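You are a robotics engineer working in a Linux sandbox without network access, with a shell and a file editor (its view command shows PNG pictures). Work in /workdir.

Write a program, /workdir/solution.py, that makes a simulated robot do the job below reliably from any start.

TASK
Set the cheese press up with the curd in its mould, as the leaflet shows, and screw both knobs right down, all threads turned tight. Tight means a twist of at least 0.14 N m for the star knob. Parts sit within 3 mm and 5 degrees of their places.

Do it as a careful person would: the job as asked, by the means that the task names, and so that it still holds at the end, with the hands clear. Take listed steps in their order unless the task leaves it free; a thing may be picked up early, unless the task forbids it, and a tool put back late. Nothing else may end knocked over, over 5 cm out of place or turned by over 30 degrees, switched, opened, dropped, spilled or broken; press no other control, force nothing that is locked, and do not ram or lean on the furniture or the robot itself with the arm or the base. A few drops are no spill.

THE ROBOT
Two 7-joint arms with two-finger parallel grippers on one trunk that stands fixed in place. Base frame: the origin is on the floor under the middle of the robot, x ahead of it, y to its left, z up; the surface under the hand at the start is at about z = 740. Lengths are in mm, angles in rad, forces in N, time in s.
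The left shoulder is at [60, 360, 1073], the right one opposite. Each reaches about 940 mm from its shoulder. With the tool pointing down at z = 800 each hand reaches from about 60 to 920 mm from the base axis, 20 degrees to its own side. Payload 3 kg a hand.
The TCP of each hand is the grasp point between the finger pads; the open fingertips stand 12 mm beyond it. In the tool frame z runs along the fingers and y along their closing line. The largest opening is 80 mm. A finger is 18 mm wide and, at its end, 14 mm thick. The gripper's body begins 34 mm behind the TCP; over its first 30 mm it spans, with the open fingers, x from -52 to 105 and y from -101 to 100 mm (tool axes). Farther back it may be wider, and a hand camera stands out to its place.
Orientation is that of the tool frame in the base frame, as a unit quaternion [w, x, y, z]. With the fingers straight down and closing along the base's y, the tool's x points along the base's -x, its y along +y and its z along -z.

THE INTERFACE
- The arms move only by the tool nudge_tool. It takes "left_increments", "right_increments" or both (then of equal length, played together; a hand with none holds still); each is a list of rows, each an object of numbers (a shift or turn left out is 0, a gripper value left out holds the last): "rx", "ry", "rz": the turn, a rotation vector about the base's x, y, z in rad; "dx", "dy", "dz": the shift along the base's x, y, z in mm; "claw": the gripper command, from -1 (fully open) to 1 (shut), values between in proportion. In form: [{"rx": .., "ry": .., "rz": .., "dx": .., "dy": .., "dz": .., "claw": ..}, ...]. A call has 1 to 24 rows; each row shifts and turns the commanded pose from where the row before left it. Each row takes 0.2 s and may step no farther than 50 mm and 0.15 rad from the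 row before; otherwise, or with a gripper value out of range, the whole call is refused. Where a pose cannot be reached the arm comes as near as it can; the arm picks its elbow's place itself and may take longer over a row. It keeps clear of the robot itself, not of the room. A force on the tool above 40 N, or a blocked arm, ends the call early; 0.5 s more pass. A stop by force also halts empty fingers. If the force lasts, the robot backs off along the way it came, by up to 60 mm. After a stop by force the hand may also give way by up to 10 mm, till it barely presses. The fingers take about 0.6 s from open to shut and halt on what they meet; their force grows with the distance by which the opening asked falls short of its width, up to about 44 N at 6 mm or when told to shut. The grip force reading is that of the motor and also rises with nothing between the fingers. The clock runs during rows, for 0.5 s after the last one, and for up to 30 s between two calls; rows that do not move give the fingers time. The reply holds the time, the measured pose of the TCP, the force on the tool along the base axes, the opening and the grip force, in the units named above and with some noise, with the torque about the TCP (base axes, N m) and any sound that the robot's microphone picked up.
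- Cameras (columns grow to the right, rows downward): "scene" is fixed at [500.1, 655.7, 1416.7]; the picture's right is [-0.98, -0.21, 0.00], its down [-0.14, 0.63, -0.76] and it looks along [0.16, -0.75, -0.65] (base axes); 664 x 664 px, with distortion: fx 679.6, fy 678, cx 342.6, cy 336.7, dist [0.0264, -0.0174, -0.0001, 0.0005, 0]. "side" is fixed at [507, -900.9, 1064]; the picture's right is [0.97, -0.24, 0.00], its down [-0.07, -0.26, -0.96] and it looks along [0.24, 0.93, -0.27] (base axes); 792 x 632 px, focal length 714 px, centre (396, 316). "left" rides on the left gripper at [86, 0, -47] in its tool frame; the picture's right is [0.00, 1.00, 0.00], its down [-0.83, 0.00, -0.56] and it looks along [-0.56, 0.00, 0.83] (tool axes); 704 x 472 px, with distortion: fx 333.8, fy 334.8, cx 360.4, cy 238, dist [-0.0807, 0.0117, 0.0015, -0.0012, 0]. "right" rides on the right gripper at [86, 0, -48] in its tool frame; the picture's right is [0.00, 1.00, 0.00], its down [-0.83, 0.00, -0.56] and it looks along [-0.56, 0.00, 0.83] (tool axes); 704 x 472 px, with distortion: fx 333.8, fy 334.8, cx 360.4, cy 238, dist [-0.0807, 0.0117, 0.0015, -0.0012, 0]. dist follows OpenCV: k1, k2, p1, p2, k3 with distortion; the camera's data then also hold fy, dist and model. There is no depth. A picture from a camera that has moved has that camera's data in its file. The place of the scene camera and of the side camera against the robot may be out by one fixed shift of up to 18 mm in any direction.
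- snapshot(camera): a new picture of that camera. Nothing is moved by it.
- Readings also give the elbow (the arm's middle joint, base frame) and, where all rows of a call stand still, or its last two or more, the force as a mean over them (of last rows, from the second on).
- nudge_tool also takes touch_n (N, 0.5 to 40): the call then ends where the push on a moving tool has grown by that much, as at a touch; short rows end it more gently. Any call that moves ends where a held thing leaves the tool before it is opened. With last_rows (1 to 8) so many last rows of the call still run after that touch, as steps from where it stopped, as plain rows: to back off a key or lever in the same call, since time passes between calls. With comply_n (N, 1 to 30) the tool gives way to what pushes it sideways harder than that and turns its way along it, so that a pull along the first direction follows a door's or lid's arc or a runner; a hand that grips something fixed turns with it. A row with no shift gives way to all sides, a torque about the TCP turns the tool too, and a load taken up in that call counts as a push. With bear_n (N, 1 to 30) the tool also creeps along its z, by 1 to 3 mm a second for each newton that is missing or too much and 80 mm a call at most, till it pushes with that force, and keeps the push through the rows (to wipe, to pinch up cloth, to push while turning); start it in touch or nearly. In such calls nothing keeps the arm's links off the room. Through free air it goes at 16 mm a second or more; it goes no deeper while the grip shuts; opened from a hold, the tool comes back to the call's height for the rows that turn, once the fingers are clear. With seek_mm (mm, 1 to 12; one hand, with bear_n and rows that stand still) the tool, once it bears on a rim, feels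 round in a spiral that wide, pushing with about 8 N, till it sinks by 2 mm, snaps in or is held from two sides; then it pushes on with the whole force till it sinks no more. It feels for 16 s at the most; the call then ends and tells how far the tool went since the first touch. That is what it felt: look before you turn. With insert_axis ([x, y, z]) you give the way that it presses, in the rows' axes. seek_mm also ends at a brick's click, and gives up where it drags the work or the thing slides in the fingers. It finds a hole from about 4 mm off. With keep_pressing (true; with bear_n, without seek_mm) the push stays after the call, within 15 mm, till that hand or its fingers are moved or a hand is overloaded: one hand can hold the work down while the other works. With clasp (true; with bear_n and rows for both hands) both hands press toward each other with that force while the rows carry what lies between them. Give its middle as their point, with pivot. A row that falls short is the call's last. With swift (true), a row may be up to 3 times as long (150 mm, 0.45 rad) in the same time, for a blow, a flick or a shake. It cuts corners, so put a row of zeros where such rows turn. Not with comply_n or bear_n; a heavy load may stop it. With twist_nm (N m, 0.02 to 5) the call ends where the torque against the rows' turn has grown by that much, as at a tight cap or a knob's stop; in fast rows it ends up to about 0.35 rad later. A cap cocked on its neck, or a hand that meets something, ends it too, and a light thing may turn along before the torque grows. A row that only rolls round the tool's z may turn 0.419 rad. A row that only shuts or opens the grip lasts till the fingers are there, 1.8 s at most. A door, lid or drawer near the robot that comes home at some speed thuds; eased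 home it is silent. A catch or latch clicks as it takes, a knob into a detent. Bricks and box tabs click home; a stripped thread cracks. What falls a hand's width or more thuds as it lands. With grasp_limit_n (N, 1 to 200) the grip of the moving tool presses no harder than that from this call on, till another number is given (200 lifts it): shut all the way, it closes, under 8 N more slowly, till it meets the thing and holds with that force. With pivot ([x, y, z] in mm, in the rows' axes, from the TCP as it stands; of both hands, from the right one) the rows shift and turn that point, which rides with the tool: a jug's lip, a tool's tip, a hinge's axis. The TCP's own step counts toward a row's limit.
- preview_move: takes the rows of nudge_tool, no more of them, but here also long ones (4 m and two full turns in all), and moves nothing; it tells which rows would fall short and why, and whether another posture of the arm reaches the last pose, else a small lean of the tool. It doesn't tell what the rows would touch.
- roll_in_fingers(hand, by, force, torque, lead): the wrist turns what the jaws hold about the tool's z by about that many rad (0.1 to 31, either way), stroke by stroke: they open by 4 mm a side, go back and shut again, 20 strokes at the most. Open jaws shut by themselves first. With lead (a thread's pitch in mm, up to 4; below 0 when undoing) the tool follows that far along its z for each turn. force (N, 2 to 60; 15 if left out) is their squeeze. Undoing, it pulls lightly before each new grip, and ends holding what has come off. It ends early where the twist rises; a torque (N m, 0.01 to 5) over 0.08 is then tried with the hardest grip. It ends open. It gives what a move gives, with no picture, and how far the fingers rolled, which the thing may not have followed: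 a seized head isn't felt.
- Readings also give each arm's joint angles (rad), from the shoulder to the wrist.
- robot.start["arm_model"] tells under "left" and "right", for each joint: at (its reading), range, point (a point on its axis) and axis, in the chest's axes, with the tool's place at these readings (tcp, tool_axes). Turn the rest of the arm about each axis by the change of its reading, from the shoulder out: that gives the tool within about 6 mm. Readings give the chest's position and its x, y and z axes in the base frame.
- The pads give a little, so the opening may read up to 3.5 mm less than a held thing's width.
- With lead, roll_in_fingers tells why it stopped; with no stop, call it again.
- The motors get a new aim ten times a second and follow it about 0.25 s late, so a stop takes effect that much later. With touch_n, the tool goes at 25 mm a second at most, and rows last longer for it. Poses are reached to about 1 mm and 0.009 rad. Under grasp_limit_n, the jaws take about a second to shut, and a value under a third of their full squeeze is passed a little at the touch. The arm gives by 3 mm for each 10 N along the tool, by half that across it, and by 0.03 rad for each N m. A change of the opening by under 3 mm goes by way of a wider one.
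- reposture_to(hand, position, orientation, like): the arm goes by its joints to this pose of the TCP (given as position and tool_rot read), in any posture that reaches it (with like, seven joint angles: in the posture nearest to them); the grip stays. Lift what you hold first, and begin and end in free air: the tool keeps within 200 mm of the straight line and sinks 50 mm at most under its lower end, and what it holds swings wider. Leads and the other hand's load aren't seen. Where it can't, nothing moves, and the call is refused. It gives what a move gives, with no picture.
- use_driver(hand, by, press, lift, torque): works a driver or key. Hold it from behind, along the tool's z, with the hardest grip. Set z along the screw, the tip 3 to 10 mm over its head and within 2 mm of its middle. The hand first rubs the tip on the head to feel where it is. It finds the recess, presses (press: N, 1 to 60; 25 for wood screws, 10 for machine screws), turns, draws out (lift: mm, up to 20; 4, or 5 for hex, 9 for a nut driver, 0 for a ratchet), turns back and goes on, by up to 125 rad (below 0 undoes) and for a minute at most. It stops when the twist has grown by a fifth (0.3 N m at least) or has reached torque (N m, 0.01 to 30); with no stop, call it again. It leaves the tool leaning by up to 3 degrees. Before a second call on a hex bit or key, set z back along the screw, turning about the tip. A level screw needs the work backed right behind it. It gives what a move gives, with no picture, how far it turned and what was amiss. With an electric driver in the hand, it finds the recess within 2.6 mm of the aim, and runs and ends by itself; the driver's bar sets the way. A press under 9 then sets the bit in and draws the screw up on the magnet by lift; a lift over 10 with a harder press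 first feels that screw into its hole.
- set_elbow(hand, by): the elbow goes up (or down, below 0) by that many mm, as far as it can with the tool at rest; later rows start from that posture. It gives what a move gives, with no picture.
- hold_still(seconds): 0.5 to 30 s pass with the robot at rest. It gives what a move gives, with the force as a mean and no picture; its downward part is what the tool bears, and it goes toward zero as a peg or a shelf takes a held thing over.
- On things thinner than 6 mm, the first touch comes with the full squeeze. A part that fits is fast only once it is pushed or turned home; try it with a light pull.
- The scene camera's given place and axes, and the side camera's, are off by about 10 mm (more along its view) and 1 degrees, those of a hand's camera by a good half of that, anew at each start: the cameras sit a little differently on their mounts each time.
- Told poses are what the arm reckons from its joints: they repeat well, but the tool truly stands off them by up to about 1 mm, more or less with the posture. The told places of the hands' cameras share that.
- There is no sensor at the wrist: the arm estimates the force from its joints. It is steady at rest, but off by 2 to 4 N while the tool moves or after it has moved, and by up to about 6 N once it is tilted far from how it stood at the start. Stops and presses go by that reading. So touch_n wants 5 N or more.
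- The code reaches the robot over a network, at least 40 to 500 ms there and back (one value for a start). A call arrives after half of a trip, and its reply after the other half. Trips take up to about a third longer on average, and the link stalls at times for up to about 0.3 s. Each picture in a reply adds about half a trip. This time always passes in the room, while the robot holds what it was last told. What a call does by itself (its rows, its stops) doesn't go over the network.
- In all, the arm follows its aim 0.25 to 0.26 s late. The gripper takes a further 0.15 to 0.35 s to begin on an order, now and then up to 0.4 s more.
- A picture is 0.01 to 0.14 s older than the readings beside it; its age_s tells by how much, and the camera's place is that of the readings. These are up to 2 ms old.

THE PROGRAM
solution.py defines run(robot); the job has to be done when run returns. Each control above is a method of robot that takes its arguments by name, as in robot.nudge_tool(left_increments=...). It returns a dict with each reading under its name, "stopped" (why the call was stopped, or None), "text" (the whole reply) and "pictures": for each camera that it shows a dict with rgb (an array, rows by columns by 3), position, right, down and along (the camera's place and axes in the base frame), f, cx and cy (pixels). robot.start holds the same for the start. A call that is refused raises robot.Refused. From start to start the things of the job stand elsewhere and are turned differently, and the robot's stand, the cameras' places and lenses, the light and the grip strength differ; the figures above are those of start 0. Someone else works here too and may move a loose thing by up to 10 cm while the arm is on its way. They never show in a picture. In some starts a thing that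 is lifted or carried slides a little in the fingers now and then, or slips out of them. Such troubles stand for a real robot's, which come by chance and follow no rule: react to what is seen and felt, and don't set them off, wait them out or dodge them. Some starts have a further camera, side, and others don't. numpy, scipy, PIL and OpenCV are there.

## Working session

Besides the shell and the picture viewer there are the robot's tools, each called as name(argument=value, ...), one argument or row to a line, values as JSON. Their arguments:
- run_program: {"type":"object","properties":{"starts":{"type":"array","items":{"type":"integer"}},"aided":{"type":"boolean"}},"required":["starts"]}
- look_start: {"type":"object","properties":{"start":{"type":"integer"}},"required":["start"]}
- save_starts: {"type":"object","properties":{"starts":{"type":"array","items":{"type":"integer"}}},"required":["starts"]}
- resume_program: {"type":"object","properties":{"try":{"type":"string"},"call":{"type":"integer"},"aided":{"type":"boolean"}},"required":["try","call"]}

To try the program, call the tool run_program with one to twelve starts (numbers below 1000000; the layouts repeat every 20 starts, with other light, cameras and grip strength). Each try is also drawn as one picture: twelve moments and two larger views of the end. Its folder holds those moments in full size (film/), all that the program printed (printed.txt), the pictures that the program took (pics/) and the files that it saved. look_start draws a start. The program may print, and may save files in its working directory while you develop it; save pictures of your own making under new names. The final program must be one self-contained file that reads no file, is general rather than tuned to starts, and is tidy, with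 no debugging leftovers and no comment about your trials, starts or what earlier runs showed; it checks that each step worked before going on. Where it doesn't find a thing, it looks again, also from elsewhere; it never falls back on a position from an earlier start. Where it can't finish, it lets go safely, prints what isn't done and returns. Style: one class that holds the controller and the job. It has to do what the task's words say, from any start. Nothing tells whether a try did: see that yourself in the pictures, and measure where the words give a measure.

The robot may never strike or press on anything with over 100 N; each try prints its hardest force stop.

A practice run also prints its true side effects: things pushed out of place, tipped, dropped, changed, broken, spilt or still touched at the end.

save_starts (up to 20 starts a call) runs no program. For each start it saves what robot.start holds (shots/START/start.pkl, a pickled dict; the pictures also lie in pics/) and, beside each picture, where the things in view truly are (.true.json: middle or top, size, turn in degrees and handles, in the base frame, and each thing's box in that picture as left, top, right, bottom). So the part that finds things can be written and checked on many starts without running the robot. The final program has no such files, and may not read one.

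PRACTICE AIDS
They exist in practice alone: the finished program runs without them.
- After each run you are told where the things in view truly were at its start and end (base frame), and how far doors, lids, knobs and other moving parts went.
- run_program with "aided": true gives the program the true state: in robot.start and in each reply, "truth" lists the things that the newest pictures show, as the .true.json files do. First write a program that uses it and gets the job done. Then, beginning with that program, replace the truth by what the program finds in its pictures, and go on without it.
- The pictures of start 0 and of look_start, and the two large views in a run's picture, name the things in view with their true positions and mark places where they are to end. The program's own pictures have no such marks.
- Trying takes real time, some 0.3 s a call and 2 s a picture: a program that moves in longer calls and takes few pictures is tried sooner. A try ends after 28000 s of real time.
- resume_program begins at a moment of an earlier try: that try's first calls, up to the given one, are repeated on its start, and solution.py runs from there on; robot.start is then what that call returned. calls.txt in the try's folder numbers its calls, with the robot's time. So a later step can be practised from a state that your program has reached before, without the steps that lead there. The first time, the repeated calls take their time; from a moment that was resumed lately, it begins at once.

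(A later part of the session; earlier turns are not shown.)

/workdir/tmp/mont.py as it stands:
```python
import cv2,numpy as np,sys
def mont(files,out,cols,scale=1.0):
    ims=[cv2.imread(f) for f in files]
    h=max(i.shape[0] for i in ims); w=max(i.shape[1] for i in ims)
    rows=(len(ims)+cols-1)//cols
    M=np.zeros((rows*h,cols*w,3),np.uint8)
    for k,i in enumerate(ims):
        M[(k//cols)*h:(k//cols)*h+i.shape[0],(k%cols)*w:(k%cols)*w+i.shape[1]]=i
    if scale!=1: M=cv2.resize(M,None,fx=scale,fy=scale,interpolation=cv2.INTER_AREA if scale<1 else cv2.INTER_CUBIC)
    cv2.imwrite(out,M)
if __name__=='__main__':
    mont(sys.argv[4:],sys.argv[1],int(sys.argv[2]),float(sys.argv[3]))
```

View /workdir/tmp/m1.png

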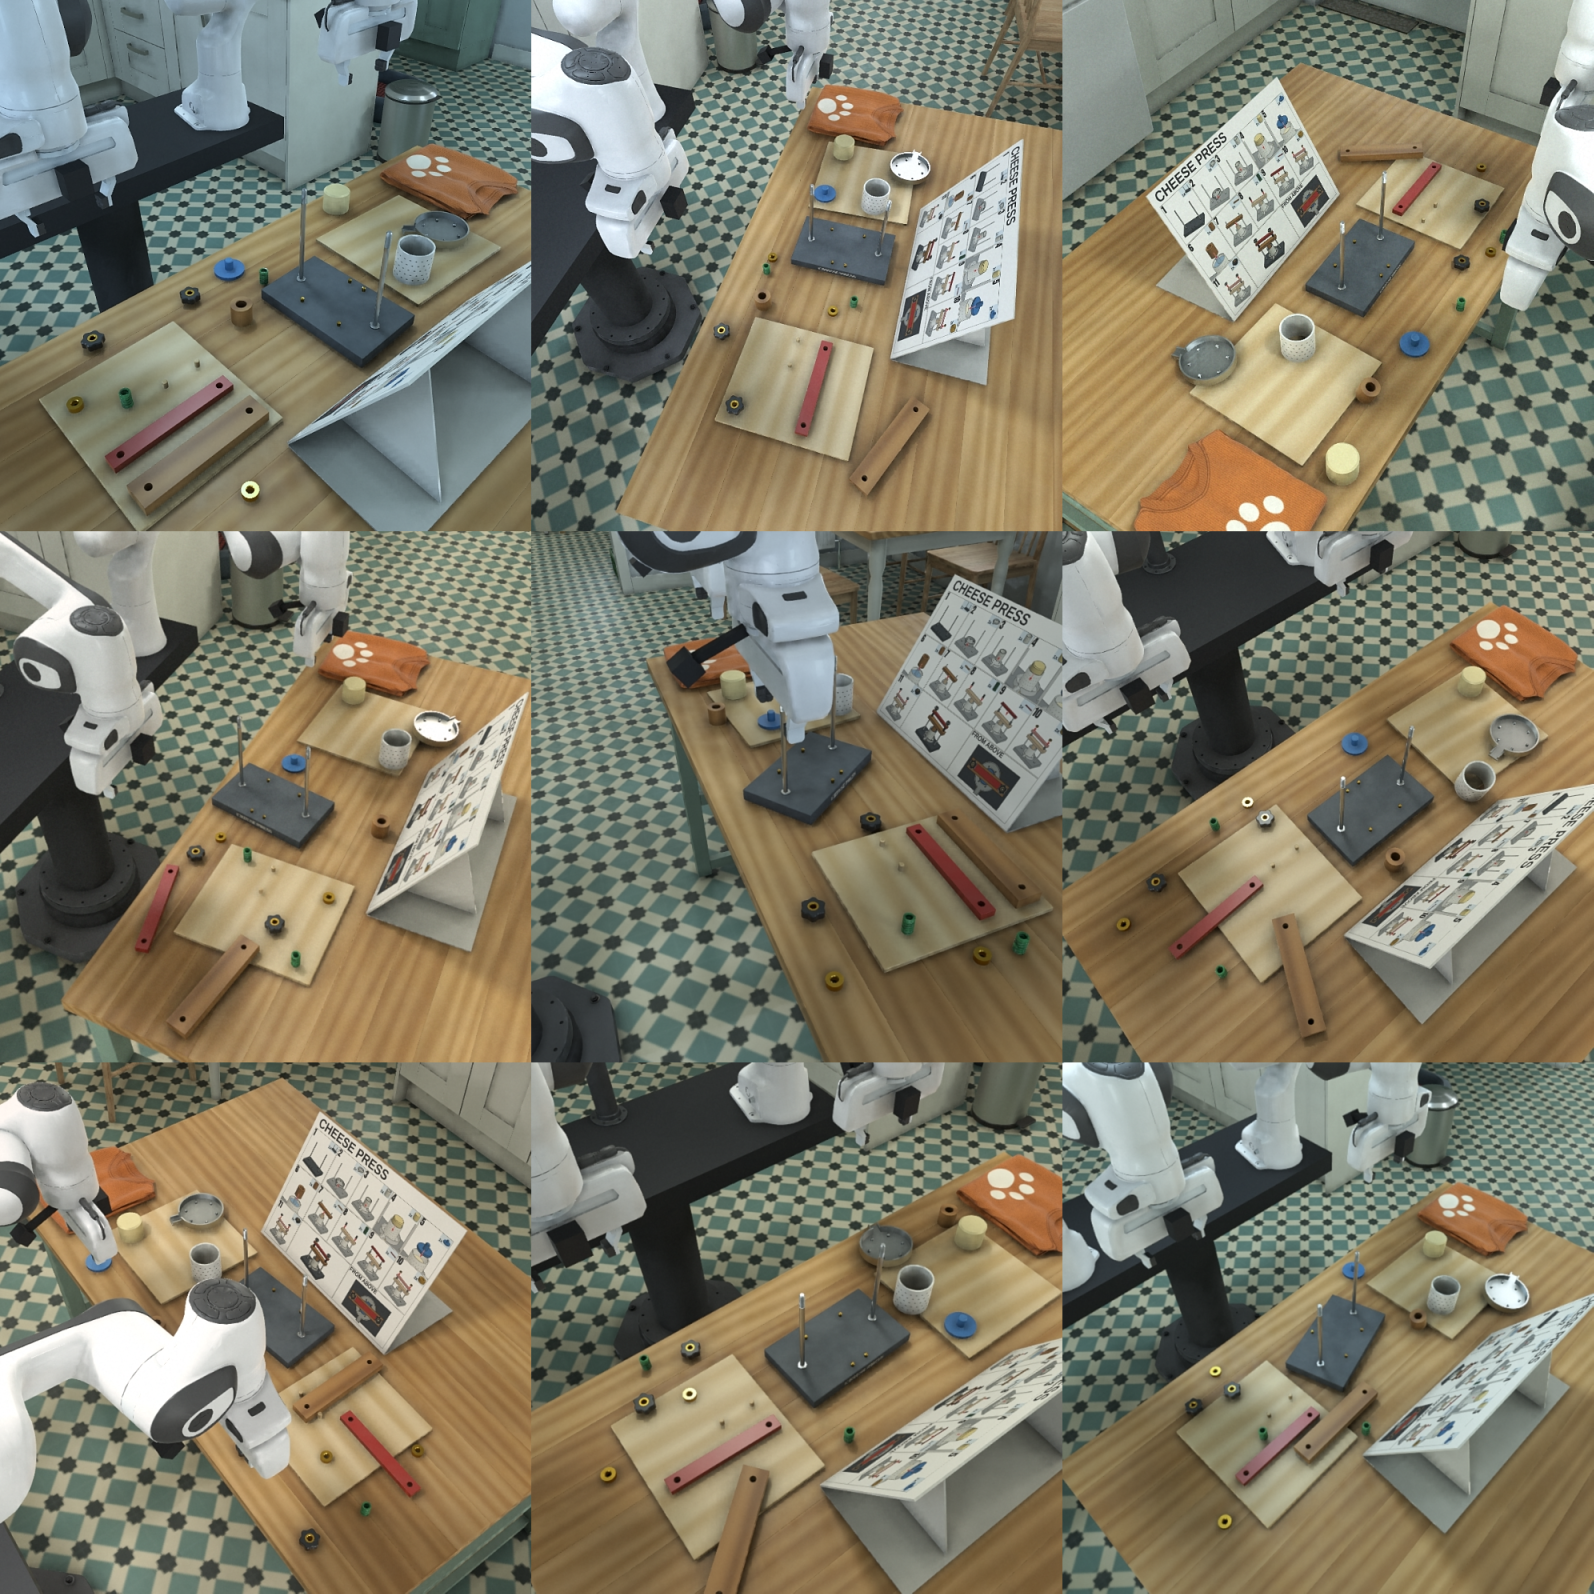

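```bash
cd /workdir; cat > tmp/lay.py <<'E'
import json,glob,pickle,numpy as np,collections
by=collections.defaultdict(list)
for s in range(20):
    th={}
    for c in ['left','right','scene','side']:
        try: d=json.load(open(f'shots/{s}/pics/000_{c}.true.json'))
        except Exception as e: continue
        for t in d['things']:
            if 'size' not in t: print(s,c,t); continue
            th[(t['name'],tuple(t['centre']))]=t
    st=pickle.load(open(f'shots/{s}/start.pkl','rb'))
    print('START',s,st['left_position'],st['right_position'],list(st['pictures'].keys()), len(th))
    for k in sorted(th):
        t=th[k]; by[t['name']].append((s,t))
for n,l in by.items():
    print(n, set(tuple(t['size']) for s,t in l))
    print('   '+' | '.join(f"{s}:{int(t['centre'][0])},{int(t['centre'][1])},{int(t['centre'][2])} y{int(t['yaw'])}"+(f" T{t['tilt']}" if t['tilt'] else '') for s,t in l))
E
python3 tmp/lay.py
```

```text
START 0 [507.4, 141.2, 1092.6] [579.1, -261.6, 995.0] ['scene', 'right', 'left', 'side'] 16
START 1 [628.9, 226.1, 1055.3] [584.7, -300.8, 989.8] ['scene', 'right', 'left', 'side'] 16
2 left {'name': 'orange t-shirt', 'centre': [671.0, 511.0, 751.0], 'corners': [[559.0, 413.0, 750.0], [783.0, 406.0, 749.0], [783.0, 612.0, 747.0], [561.0, 605.0, 754.0]], 'top_z': 772.0, 'own_corners': [[790.0, 535.0, 753.0], [788.0, 469.0, 749.0], [702.0, 441.0, 749.0], [703.0, 584.0, 751.0]], 'lies_open': 0.27, 'neck': [796.0, 514.0, 748.0], 'box': [492, 55, 729, 293]}
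2 right {'name': 'orange t-shirt', 'centre': [671.0, 511.0, 751.0], 'corners': [[559.0, 413.0, 750.0], [783.0, 406.0, 749.0], [783.0, 612.0, 747.0], [561.0, 605.0, 754.0]], 'top_z': 772.0, 'own_corners': [[790.0, 535.0, 753.0], [788.0, 469.0, 749.0], [702.0, 441.0, 749.0], [703.0, 584.0, 751.0]], 'lies_open': 0.27, 'neck': [796.0, 514.0, 748.0]}
2 scene {'name': 'orange t-shirt', 'centre': [671.0, 511.0, 751.0], 'corners': [[559.0, 413.0, 750.0], [783.0, 406.0, 749.0], [783.0, 612.0, 747.0], [561.0, 605.0, 754.0]], 'top_z': 772.0, 'own_corners': [[790.0, 535.0, 753.0], [788.0, 469.0, 749.0], [702.0, 441.0, 749.0], [703.0, 584.0, 751.0]], 'lies_open': 0.27, 'neck': [796.0, 514.0, 748.0], 'box': [345, 106, 466, 183]}
2 side {'name': 'orange t-shirt', 'centre': [671.0, 511.0, 751.0], 'corners': [[559.0, 413.0, 750.0], [783.0, 406.0, 749.0], [783.0, 612.0, 747.0], [561.0, 605.0, 754.0]], 'top_z': 772.0, 'own_corners': [[790.0, 535.0, 753.0], [788.0, 469.0, 749.0], [702.0, 441.0, 749.0], [703.0, 584.0, 751.0]], 'lies_open': 0.27, 'neck': [796.0, 514.0, 748.0], 'box': [118, 270, 265, 313]}
START 2 [605.0, 252.9, 997.2] [492.7, -225.1, 1048.8] ['scene', 'right', 'left', 'side'] 15
START 3 [407.9, 45.1, 1072.2] [495.0, -314.9, 1068.4] ['scene', 'right', 'left', 'side'] 15
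START 4 [658.2, 144.6, 1009.3] [508.4, -337.1, 1014.8] ['scene', 'right', 'left', 'side'] 16
START 5 [579.3, 22.6, 1035.3] [555.8, -361.0, 1041.5] ['scene', 'right', 'left', 'side'] 16
START 6 [513.8, 99.1, 1047.2] [509.4, -365.3, 1041.8] ['scene', 'right', 'left', 'side'] 16
START 7 [501.2, 197.2, 1036.2] [486.5, -267.3, 1068.8] ['scene', 'right', 'left', 'side'] 16
START 8 [552.7, 223.2, 1008.1] [605.9, -327.9, 1074.4] ['scene', 'right', 'left', 'side'] 16
START 9 [600.9, 177.3, 1031.7] [528.7, -278.6, 1061.7] ['scene', 'right', 'left', 'side'] 16
START 10 [642.8, 262.7, 1091.1] [548.6, -235.9, 1081.7] ['scene', 'right', 'left', 'side'] 16
START 11 [481.5, 58.5, 1025.0] [419.2, -400.1, 1086.3] ['scene', 'right', 'left', 'side'] 15
START 12 [512.2, 94.6, 1064.7] [515.3, -330.2, 1092.5] ['scene', 'right', 'left', 'side'] 16
START 13 [601.5, 164.9, 1040.8] [552.0, -273.8, 1018.7] ['scene', 'right', 'left', 'side'] 16
START 14 [530.7, 339.2, 1061.6] [549.3, -100.6, 1021.4] ['scene', 'right', 'left', 'side'] 16
START 15 [605.3, 267.5, 1085.7] [626.7, -243.1, 1005.6] ['scene', 'right', 'left', 'side'] 16
START 16 [628.5, 236.5, 1048.6] [532.8, -285.0, 1007.2] ['scene', 'right', 'left', 'side'] 16
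START 17 [648.5, 195.8, 1041.1] [572.1, -338.9, 1052.7] ['scene', 'right', 'left', 'side'] 16
START 18 [531.0, 15.3, 1035.5] [481.3, -437.2, 993.7] ['scene', 'right', 'left', 'side'] 16
START 19 [517.4, 163.0, 1039.9] [495.2, -209.9, 1020.3] ['scene', 'right', 'left', 'side'] 16
brass collar {(22.0, 21.0, 9.0)}
   0:672,-203,752 y-93 | 0:718,-263,752 y156 | 1:669,-398,752 y-95 | 1:928,-303,744 y11 | 2:605,-40,744 y-111 | 2:777,-140,744 y169 | 3:564,-281,744 y110 | 3:696,-521,744 y-107 | 4:592,-193,744 y-180 | 4:846,-251,752 y-76 | 5:560,-515,744 y157 | 5:746,-553,744 y71 | 6:591,-266,744 y-1 | 6:648,-579,744 y52 | 7:681,-261,752 y89 | 7:826,-347,744 y85 | 8:651,-252,752 y29 | 8:693,-419,744 y129 | 9:565,-292,744 y24 | 9:819,-472,744 y-111 | 10:612,-66,744 y19 | 10:710,-249,752 y30 | 11:820,-492,744 y117 | 11:926,-346,744 y85 | 12:703,-475,744 y-62 | 12:801,-455,744 y-175 | 13:570,-182,744 y-145 | 13:665,-224,752 y-91 | 14:665,-274,744 y125 | 14:877,59,744 y-143 | 15:585,-117,744 y-155 | 15:819,-107,752 y-5 | 16:614,-161,744 y165 | 16:635,-61,744 y-170 | 17:625,-191,749 y-71 T25 | 17:788,-181,744 y-5 | 18:648,-469,752 y-126 | 18:671,-421,752 y116 | 19:604,-377,744 y8 | 19:675,-247,752 y-90
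cheese follower {(56.0, 56.0, 28.0)}
   0:568,177,754 y-90 | 1:578,-47,754 y118 | 2:673,183,762 y14 | 3:587,16,754 y-153 | 4:639,72,754 y-138 | 5:694,87,762 y-82 | 6:623,-5,754 y-76 | 7:578,403,754 y-61 | 8:817,206,762 y-38 | 9:572,134,754 y-84 | 10:588,87,754 y-158 | 11:608,156,759 y144 T11 | 12:569,329,754 y165 | 13:607,358,758 y-41 T9 | 14:584,234,754 y-33 | 15:598,226,758 y26 T9 | 16:606,96,758 y56 T10 | 17:596,60,754 y39 | 18:601,100,754 y-110 | 19:598,282,758 y-4 T9
cheese mould {(64.0, 64.0, 64.0)}
   0:858,148,780 y25 | 1:815,181,780 y-93 | 2:801,182,780 y150 | 3:766,143,780 y-9 | 4:837,171,780 y157 | 5:843,92,780 y26 | 6:866,96,778 y-102 T12 | 7:748,233,780 y106 | 8:720,178,780 y-133 | 9:797,188,780 y121 | 10:855,222,780 y-30 | 11:843,117,780 y24 | 12:751,144,780 y-75 | 13:766,243,780 y-166 | 14:809,339,780 y-68 | 15:839,233,780 y126 | 16:773,137,780 y-22 | 17:874,136,778 y89 T11 | 18:734,45,780 y-54 | 19:701,202,780 y47
cheese mould board {(250.0, 250.0, 8.0)}
   0:749,237,744 y-92 | 1:753,254,744 y-93 | 2:761,264,744 y-87 | 4:747,261,744 y-94 | 5:741,159,744 y-85 | 6:752,210,744 y-94 | 7:750,345,744 y-90 | 8:750,295,744 y-90 | 9:750,245,744 y-90 | 10:752,299,744 y-89 | 11:750,195,744 y-90 | 12:757,233,744 y-93 | 13:757,364,744 y-93 | 14:730,447,744 y-85 | 15:750,333,744 y-92 | 16:750,230,744 y-90 | 17:750,245,744 y-90 | 18:755,140,744 y-90 | 19:750,295,744 y-90
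cheese press base {(220.0, 135.0, 206.0)}
   0:603,-19,843 y90 | 1:783,14,843 y-179 | 2:761,24,843 y0 | 3:771,-96,843 y-89 | 4:651,-69,843 y-10 | 5:695,-115,843 y36 | 6:765,-90,843 y-90 | 7:795,54,843 y-82 | 8:718,5,843 y92 | 9:696,-60,843 y-74 | 10:778,21,843 y89 | 11:785,-83,843 y97 | 12:753,-43,843 y3 | 13:755,1,843 y-177 | 14:767,158,843 y-93 | 15:686,75,843 y7 | 16:782,-47,843 y-82 | 17:765,-40,843 y-88 | 18:680,-106,843 y167 | 19:759,12,843 y64
fresh curd {(54.0, 54.0, 48.0)}
   0:676,321,772 y-92 | 1:571,251,764 y115 | 2:683,342,772 y-87 | 3:568,303,764 y74 | 4:678,348,772 y-94 | 5:660,234,772 y-85 | 6:682,297,772 y-94 | 7:675,427,772 y-90 | 8:675,377,772 y-90 | 9:675,327,772 y-90 | 10:578,306,764 y149 | 11:675,277,772 y-90 | 12:687,319,772 y-93 | 13:686,449,772 y-93 | 14:649,522,772 y-85 | 15:677,417,772 y-92 | 16:675,312,772 y-90 | 17:575,270,764 y-123 | 18:680,222,772 y-90 | 19:675,377,772 y-90
oak pressure bar {(196.0, 40.0, 18.0)}
   0:922,-325,755 y-175 T3 | 1:850,-315,757 y-90 | 2:947,-380,749 y-115 | 3:919,-434,755 y-147 T3 | 4:738,-497,754 y-102 T3 | 5:851,-410,757 y-90 | 6:917,-402,755 y-24 T4 | 7:792,-160,757 y3 | 8:890,-316,756 y129 T5 | 9:831,-206,757 y90 | 10:592,-207,753 y98 T8 | 11:670,-526,749 y-3 | 12:911,-354,755 y-161 T4 | 13:912,-204,755 y-4 T3 | 14:887,-175,756 y81 T11 | 15:688,-420,749 y21 | 16:847,-315,757 y-92 | 17:905,-349,755 y147 T4 | 18:889,-510,756 y-111 T8 | 19:893,-350,754 y91 T14
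press spring {(16.0, 16.0, 30.0)}
   0:565,-230,755 y175 | 0:836,-440,755 y-116 | 1:645,-22,755 y-15 | 1:716,-344,763 y10 | 2:605,-81,755 y8 | 2:816,-110,755 y129 | 3:553,-110,755 y147 | 3:557,-328,755 y67 | 4:668,-226,763 y-116 | 4:844,-402,763 y-107 | 5:678,-485,763 y-11 | 5:797,-561,755 y-87 | 6:593,-346,755 y-176 | 6:832,-497,755 y178 | 7:603,78,755 y-75 | 7:673,-378,755 y19 | 8:552,-280,755 y58 | 8:865,-92,755 y111 | 9:751,-324,763 y78 | 9:882,-181,755 y58 | 10:690,-172,763 y-9 | 10:778,-173,763 y100 | 11:672,-232,755 y114 | 11:859,-227,755 y-160 | 12:549,-190,755 y-135 | 12:563,52,755 y-84 | 13:796,-355,755 y137 | 13:809,101,755 y172 | 14:656,-29,763 y19 | 14:819,-118,763 y167 | 15:783,-112,763 y-5 | 15:873,33,755 y57 | 16:620,-10,755 y88 | 16:673,56,755 y164 | 17:557,-381,755 y-62 | 17:581,-425,755 y-176 | 18:787,-518,763 y-177 | 18:884,-205,755 y95 | 19:611,-101,755 y111 | 19:737,-423,755 y-173
press spring board {(230.0, 260.0, 20.0)}
   0:750,-315,750 y-90 | 1:750,-315,750 y-90 | 3:750,-367,750 y-90 | 4:750,-315,750 y-90 | 5:751,-411,750 y-90 | 6:760,-342,750 y-91 | 7:750,-215,750 y-90 | 8:750,-265,750 y-90 | 9:750,-315,750 y-90 | 10:750,-265,750 y-90 | 12:750,-315,750 y-90 | 13:750,-215,750 y-90 | 14:750,-115,750 y-90 | 15:750,-215,750 y-90 | 16:747,-312,750 y-92 | 17:750,-315,750 y-90 | 18:757,-413,750 y-92 | 19:750,-265,750 y-90
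pusher block {(36.0, 36.0, 35.0)}
   0:797,57,757 y-50 | 1:689,-111,757 y110 | 2:624,-162,757 y148 | 3:604,160,762 y-50 T17 | 4:877,-45,757 y-46 | 5:598,151,757 y159 | 6:878,-136,757 y-143 | 7:584,163,757 y-19 | 8:603,390,757 y78 | 9:792,103,762 y115 T15 | 10:584,166,757 y16 | 11:618,-177,757 y144 | 12:579,-118,757 y30 | 13:632,159,757 y57 | 14:615,142,757 y122 | 15:599,464,757 y113 | 16:680,207,765 y166 | 17:877,32,757 y166 | 18:629,-256,757 y-109 | 19:590,63,757 y-76
red cross bar {(192.0, 24.0, 12.0)}
   0:785,-315,754 y-90 | 1:785,-315,754 y-90 | 2:785,-315,754 y-90 | 3:785,-367,754 y-90 | 4:566,-393,746 y-77 | 5:786,-411,754 y-90 | 6:747,-447,754 y-87 | 7:763,-310,754 y-90 | 8:773,-262,754 y-93 | 9:785,-315,754 y-90 | 10:675,-428,746 y-24 | 11:785,-365,754 y-90 | 12:785,-315,754 y-90 | 13:576,24,746 y113 | 14:563,8,746 y-74 | 15:845,-222,754 y-174 | 16:782,-313,754 y-92 | 17:785,-315,754 y-90 | 18:669,-574,746 y-178 | 19:785,-265,754 y-90
star knob {(35.0, 35.0, 19.0)}
   0:570,-176,749 y-163 | 0:611,-274,750 y174 T7 | 1:576,-319,749 y-135 | 1:594,-146,749 y-174 | 2:565,-256,749 y144 | 2:650,-396,757 y-27 | 3:601,-215,749 y-147 | 3:635,-386,757 y-36 | 4:570,-255,749 y-176 | 4:781,-349,757 y122 | 5:578,-406,749 y-83 | 5:734,-273,749 y-80 | 6:622,-494,749 y13 | 6:650,-266,757 y84 | 7:563,-363,749 y-173 | 7:574,-161,749 y-74 | 8:572,-204,749 y116 | 8:626,-319,757 y11 | 9:605,-375,750 y-120 T6 | 9:634,-302,757 y-69 | 10:660,-225,757 y-90 | 10:793,-278,757 y100 | 11:566,-289,749 y-70 | 11:643,-374,757 y145 | 12:673,-263,757 y168 | 12:679,-207,757 y175 | 13:582,-311,749 y155 | 13:720,-287,757 y-85 | 14:622,-130,757 y2 | 14:794,-190,757 y-158 | 15:610,-240,750 y-22 T7 | 15:695,-74,749 y-146 | 16:606,-408,750 y125 T8 | 16:627,-253,757 y-113 | 17:561,-272,749 y-140 | 17:665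,-310,757 y44 | 18:565,-352,749 y166 | 18:568,-256,749 y18 | 19:570,-285,749 y-109 | 19:570,-152,749 y-149
whey tray {(104.0, 126.0, 18.0)}
   0:799,290,757 y-92 | 1:771,318,757 y-45 | 2:868,339,757 y172 | 3:898,259,755 y102 T5 | 4:900,317,754 y148 T7 | 5:812,215,757 y0 | 6:837,251,757 y6 | 7:827,395,757 y-103 | 8:579,237,753 y-110 T4 | 9:888,329,755 y-167 T7 | 10:887,377,756 y-159 T7 | 11:906,281,754 y74 T5 | 12:857,284,757 y-126 | 13:808,417,757 y-93 | 14:835,508,757 y87 | 15:800,386,757 y-92 | 16:819,261,757 y80 | 17:729,202,757 y119 | 18:846,229,757 y87 | 19:914,300,754 y91 T5
```

```bash
cd /workdir; cat > tmp/base.py <<'E'
import numpy as np, cv2, pickle, math
from scipy.spatial.transform import Rotation as Rot
def q2R(q): return Rot.from_quat([q[1],q[2],q[3],q[0]]).as_matrix()
def R2q(R):
    q=Rot.from_matrix(R).as_quat(); return [float(q[3]),float(q[0]),float(q[1]),float(q[2])]
DOWN=np.array([[-1.,0,0],[0,1,0],[0,0,-1]])
def rz(a): return Rot.from_rotvec([0,0,a]).as_matrix()
def ry(a): return Rot.from_rotvec([0,a,0]).as_matrix()
def rx(a): return Rot.from_rotvec([a,0,0]).as_matrix()
class X:
    def __init__(s,robot):
        s.r=robot; s.last=robot.start; s.n=0
        s.cmd={h:(np.array(s.last[h+'_position'],float),q2R(s.last[h+'_tool_rot'])) for h in('left','right')}
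    def pose(s,h): return np.array(s.last[h+'_position'],float),q2R(s.last[h+'_tool_rot'])
    def go(s,h,p,R=None,step=40,claw=None,**kw):
        p0,R0=s.pose(h)
        if R is None: R=R0
        d=np.array(p,float)-p0; w=Rot.from_matrix(R@R0.T).as_rotvec()
        n=max(1,int(np.ceil(np.linalg.norm(d)/step)),int(np.ceil(np.linalg.norm(w)/0.14)))
        row=dict(dx=d[0]/n,dy=d[1]/n,dz=d[2]/n,rx=w[0]/n,ry=w[1]/n,rz=w[2]/n)
        row={k:float(v) for k,v in row.items()}
        if claw is not None: row['claw']=claw
        while n>0:
            k=min(n,24); n-=k
            s.last=s.r.nudge_tool(**{h+'_increments':[row]*k},**kw)
            if s.last['stopped']: print('STOP',s.last['stopped']); break
        return s.last
    def snap(s,cam,name):
        r=s.r.snapshot(camera=cam); 
        pic=r['pictures'][cam]
        pickle.dump(r,open(name+'.pkl','wb'))
        cv2.imwrite(name+'.png',pic['rgb'][:,:,::-1]); return r
E
cat tmp/base.py > solution.py; cat >> solution.py <<'E'
def run(robot):
    x=X(robot)
    print([m for m in dir(robot) if not m.startswith('_')])
    r=x.go('right',[500,-380,1080])
    print(r['text']); print(r.keys(), r['pictures'].keys())
    R=ry(-0.35)@DOWN
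    r=x.go('left',[780,-50,1080],R); print(r['text']); 
    r=x.snap('left','leaf0'); print(r['text'], r.keys())
    for i,(px,py,pz) in enumerate([(900,50,1060),(900,-50,1060),(900,-150,1060),(880,-150,990),(880,-50,990),(880,50,990)]):
        r=x.go('left',[px,py,pz],R); print(r['left_position'],r['time'])
        x.snap('left','leaf%d'%(i+1))
E
```

```text
(no output)
```

run_program(
  starts=[0],
)

```text
start 0: the program ran to its end; ended at 16 s after 15 calls; force stops 0; side effects: none; picture: runs/002_start0/film.png
truly, at the start (base frame, mm): cheese press base middle [603.0, -19.0, 843.0], turned 90.0 degrees; whey tray middle [799.0, 290.0, 757.0], turned -92.0 degrees; cheese mould middle [858.0, 148.0, 780.0], turned 25.0 degrees; fresh curd middle [676.0, 321.0, 772.0], turned -92.0 degrees; cheese follower middle [568.0, 177.0, 754.0], turned -90.0 degrees; pusher block middle [797.0, 57.0, 757.0], turned -50.0 degrees; oak pressure bar middle [922.0, -325.0, 755.0], turned -175.0 degrees; red cross bar middle [785.0, -315.0, 754.0], turned -90.0 degrees; press spring middle [836.0, -440.0, 755.0], turned -116.0 degrees; brass collar middle [672.0, -203.0, 752.0], turned -93.0 degrees; press spring middle [565.0, -230.0, 755.0], turned 175.0 degrees; brass collar middle [718.0, -263.0, 752.0], turned 156.0 degrees; star knob middle [570.0, -176.0, 749.0], turned -163.0 degrees; star knob middle [611.0, -274.0, 750.0], turned 174.0 degrees; press spring board middle [750.0, -315.0, 750.0], turned -90.0 degrees; cheese mould board middle [749.0, 237.0, 744.0], turned -92.0 degrees
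truly, at the end (base frame, mm): cheese press base middle [603.0, -19.0, 843.0], turned 90.0 degrees; whey tray middle [799.0, 290.0, 757.0], turned -92.0 degrees; cheese mould middle [858.0, 148.0, 780.0], turned 25.0 degrees; fresh curd middle [676.0, 321.0, 772.0], turned -92.0 degrees; cheese follower middle [568.0, 177.0, 754.0], turned -90.0 degrees; pusher block middle [797.0, 57.0, 757.0], turned -50.0 degrees; oak pressure bar middle [922.0, -325.0, 755.0], turned -175.0 degrees; red cross bar middle [785.0, -315.0, 754.0], turned -90.0 degrees; press spring middle [836.0, -440.0, 755.0], turned -116.0 degrees; brass collar middle [672.0, -203.0, 752.0], turned -93.0 degrees; press spring middle [565.0, -230.0, 755.0], turned 175.0 degrees; brass collar middle [718.0, -263.0, 752.0], turned 156.0 degrees; star knob middle [570.0, -176.0, 749.0], turned -163.0 degrees; star knob middle [611.0, -274.0, 750.0], turned 174.0 degrees; cheese press leaflet middle [1014.0, -54.0, 873.0], turned -90.0 degrees; cheese mould board middle [749.0, 237.0, 744.0], turned -92.0 degrees
['Refused', 'start']
time: 1.8
left_position: [507.6, 141.3, 1092.5]
left_tool_rot: [-0.001, 0.0, 1.0, 0.0]
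left_contact_force: [0.1, -0.4, -0.1]
left_ft_torque: [0.12, -0.02, 0.13]
left_grip_width: 80.0
left_grip_force: 0.1
left_joint angles: [0.356, -0.164, 0.094, 2.199, 0.017, 1.107, 0.442]
left_elbow: [85.2, 342.9, 1397.8]
right_position: [500.2, -379.1, 1079.2]
right_tool_rot: [0.001, 0.0, 1.0, 0.001]
right_contact_force: [-0.2, -0.5, -1.9]
right_ft_torque: [0.02, 0.07, 0.02]
right_grip_width: 80.0
right_grip_force: 0.1
right_joint angles: [-0.002, -0.33, -0.04, 2.402, -0.012, 1.068, -0.035]
right_elbow: [35.9, -363.0, 1398.9]
right joints allow a turn about the tool's z of: [2.269, -4.363]
chest position: [0.1, 0.2, 1072.9]
chest axes: [[1.0, -0.0001, -0.0002], [0.0001, 1.0, -0.0001], [0.0002, 0.0001, 1.0]]
dict_keys(['stopped', 'text', 'time', 'left_position', 'left_tool_rot', 'left_contact_force', 'left_ft_torque', 'left_grip_width', 'left_grip_force', 'left_joint angles', 'left_elbow', 'right_position', 'right_tool_rot', 'right_contact_force', 'right_ft_torque', 'right_grip_width', 'right_grip_force', 'right_joint angles', 'right_elbow', "right joints allow a turn about the tool's z of", 'chest position', 'chest axes', 'pictures']) dict_keys([])
time: 4.6
left_position: [779.3, -50.2, 1079.4]
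left_tool_rot: [0.174, -0.002, 0.985, 0.003]
left_contact_force: [-1.7, -1.3, 0.2]
left_ft_torque: [0.0, -0.17, -0.14]
left_grip_width: 80.0
left_grip_force: 0.0
left_joint angles: [0.515, 0.852, 0.082, 0.855, -0.274, 1.152, 0.641]
left_elbow: [311.1, 209.9, 1218.9]
right_position: [500.1, -379.2, 1079.8]
right_tool_rot: [0.0, 0.0, 1.0, 0.0]
right_contact_force: [0.2, 0.1, -2.9]
right_ft_torque: [0.02, -0.15, -0.03]
right_grip_width: 80.0
right_grip_force: 0.0
right_joint angles: [-0.002, -0.33, -0.038, 2.4, -0.014, 1.07, -0.033]
right_elbow: [35.9, -363.0, 1398.9]
left joints allow a turn about the tool's z of: [4.363, -1.571]
chest position: [0.0, 0.0, 1072.9]
chest axes: [[1.0, -0.0001, -0.0001], [0.0001, 1.0, 0.0001], [0.0001, -0.0001, 1.0]]
taken dict_keys(['stopped', 'text', 'taken', 'pictures'])
[817.5, -17.6, 1073.3] 6.6
[817.6, -17.5, 1073.4] 8.3
[817.5, -17.6, 1073.4] 9.9
[817.6, -18.4, 1072.4] 11.5
[819.2, -18.8, 1069.7] 13.2
[838.0, 5.3, 1042.5] 15.1
```

```bash
cd /workdir; ls runs/002_start0 runs/002_start0/*; cat runs/002_start0/calls.txt | cut -c1-200; python3 tmp/mont.py tmp/m1.png 1 1.8 runs/002_start0/leaf0.png runs/002_start0/leaf6.png
```

```text
runs/002_start0/calls.txt
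runs/002_start0/film.png
runs/002_start0/leaf0.pkl
runs/002_start0/leaf0.png
runs/002_start0/leaf1.pkl
runs/002_start0/leaf1.png
runs/002_start0/leaf2.pkl
runs/002_start0/leaf2.png
runs/002_start0/leaf3.pkl
runs/002_start0/leaf3.png
runs/002_start0/leaf4.pkl
runs/002_start0/leaf4.png
runs/002_start0/leaf5.pkl
runs/002_start0/leaf5.png
runs/002_start0/leaf6.pkl
runs/002_start0/leaf6.png
runs/002_start0/printed.txt
runs/002_start0/solution.py

runs/002_start0:
calls.txt
film
film.png
leaf0.pkl
leaf0.png
leaf1.pkl
leaf1.png
leaf2.pkl
leaf2.png
leaf3.pkl
leaf3.png
leaf4.pkl
leaf4.png
leaf5.pkl
leaf5.png
leaf6.pkl
leaf6.png
pics
printed.txt
solution.py

runs/002_start0/film:
00_0s.png
01_0s.png
02_7s.png
03_7s.png
04_7s.png
05_7s.png
06_12s.png
07_12s.png
08_12s.png
09_12s.png
10_16s.png
11_16s.png

runs/002_start0/pics:
000_left.json
000_left.png
000_right.json
000_right.png
000_scene.json
000_scene.png
000_side.json
000_side.png
003_left.json
003_left.png
006_left.json
006_left.png
008_left.json
008_left.png
010_left.json
010_left.png
012_left.json
012_left.png
015_left.json
015_left.png
017_left.json
017_left.png
1 1.8 s nudge_tool
2 4.6 s nudge_tool
3 4.9 s snapshot
4 6.6 s nudge_tool
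5 6.9 s snapshot
6 8.3 s nudge_tool
7 8.7 s snapshot
8 9.9 s nudge_tool
9 10.3 s snapshot
10 11.5 s nudge_tool
11 11.9 s snapshot
12 13.2 s nudge_tool
13 13.6 s snapshot
14 15.1 s nudge_tool
15 15.4 s snapshot
```

View /workdir/tmp/m1.png

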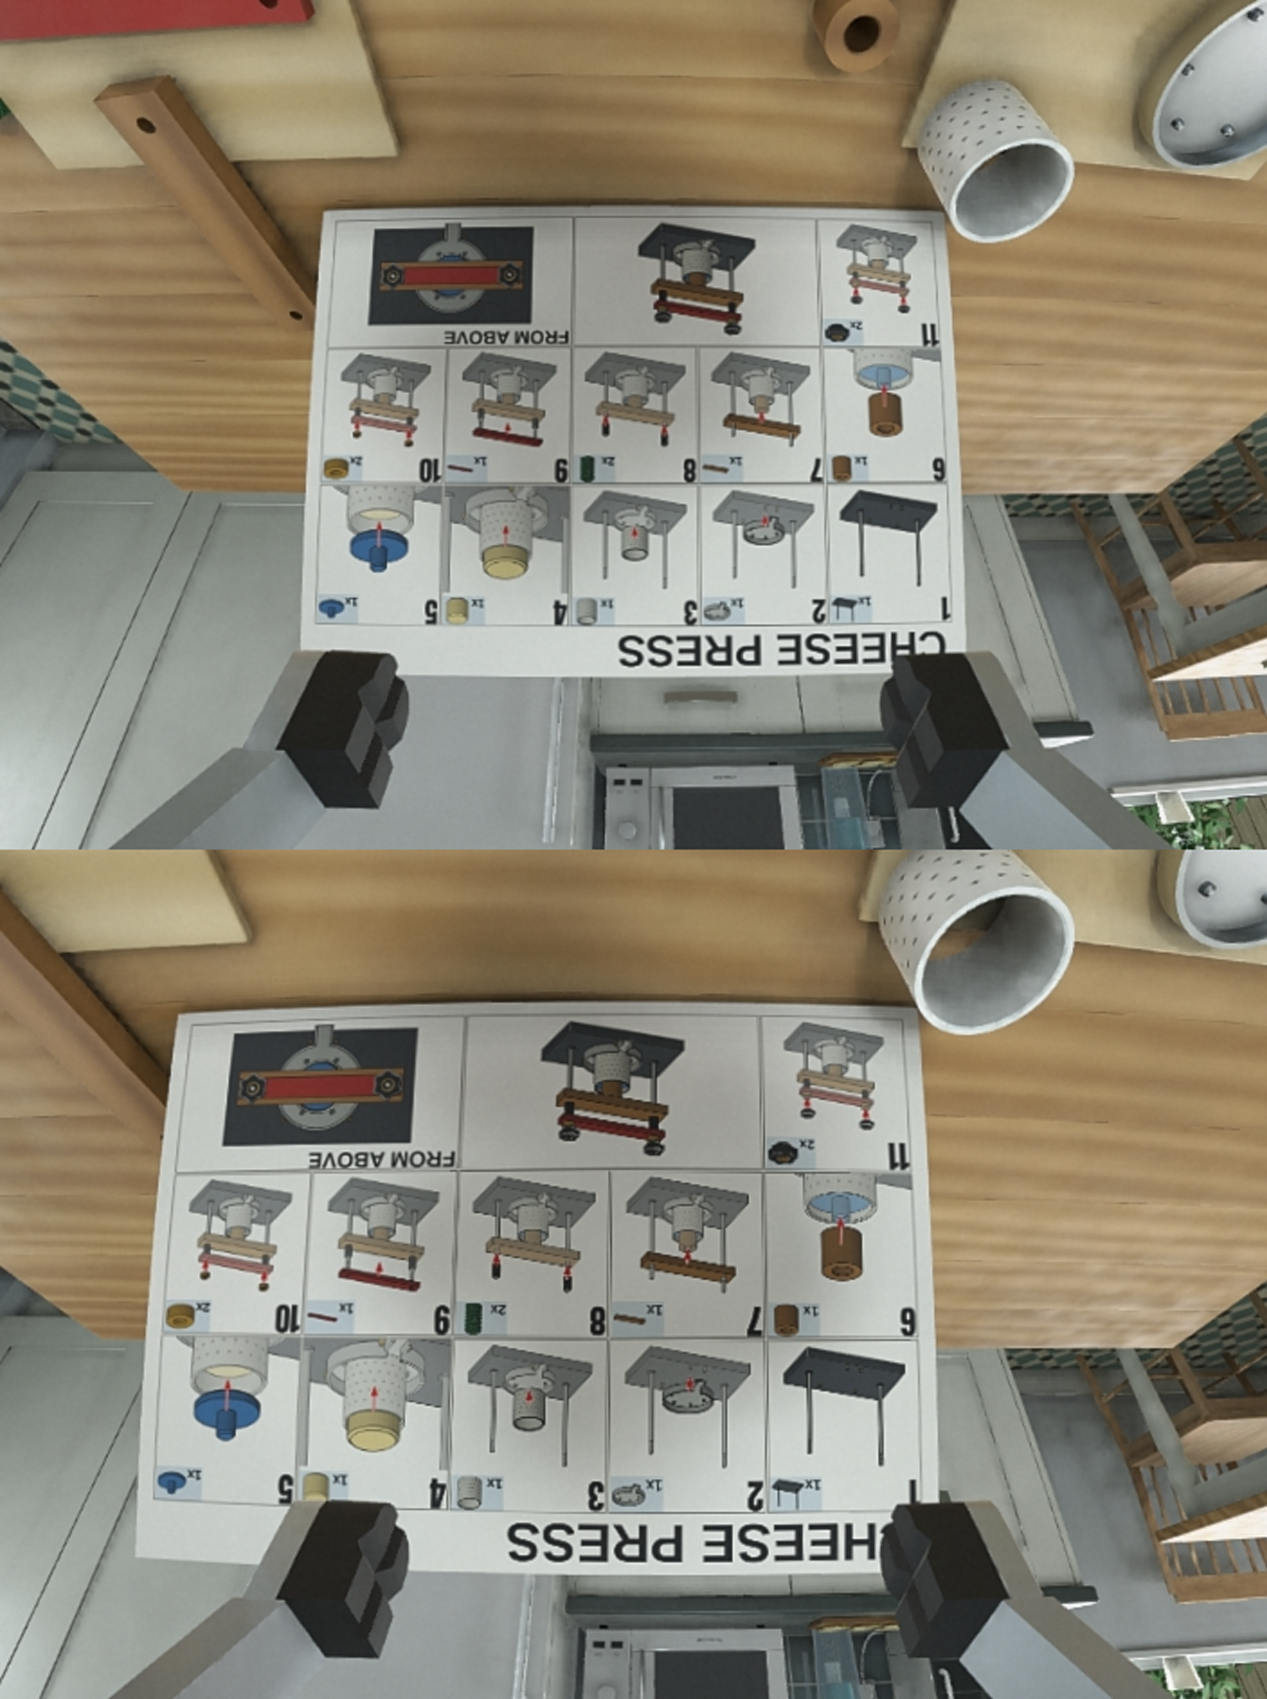

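```bash
cd /workdir; python3 -c "
import cv2
a=cv2.imread('runs/002_start0/leaf6.png')[75:400,70:530][::-1,::-1]
cv2.imwrite('tmp/m1.png',cv2.resize(a,None,fx=3.6,fy=3.6,interpolation=cv2.INTER_LANCZOS4))"
```

```text
(no output)
```

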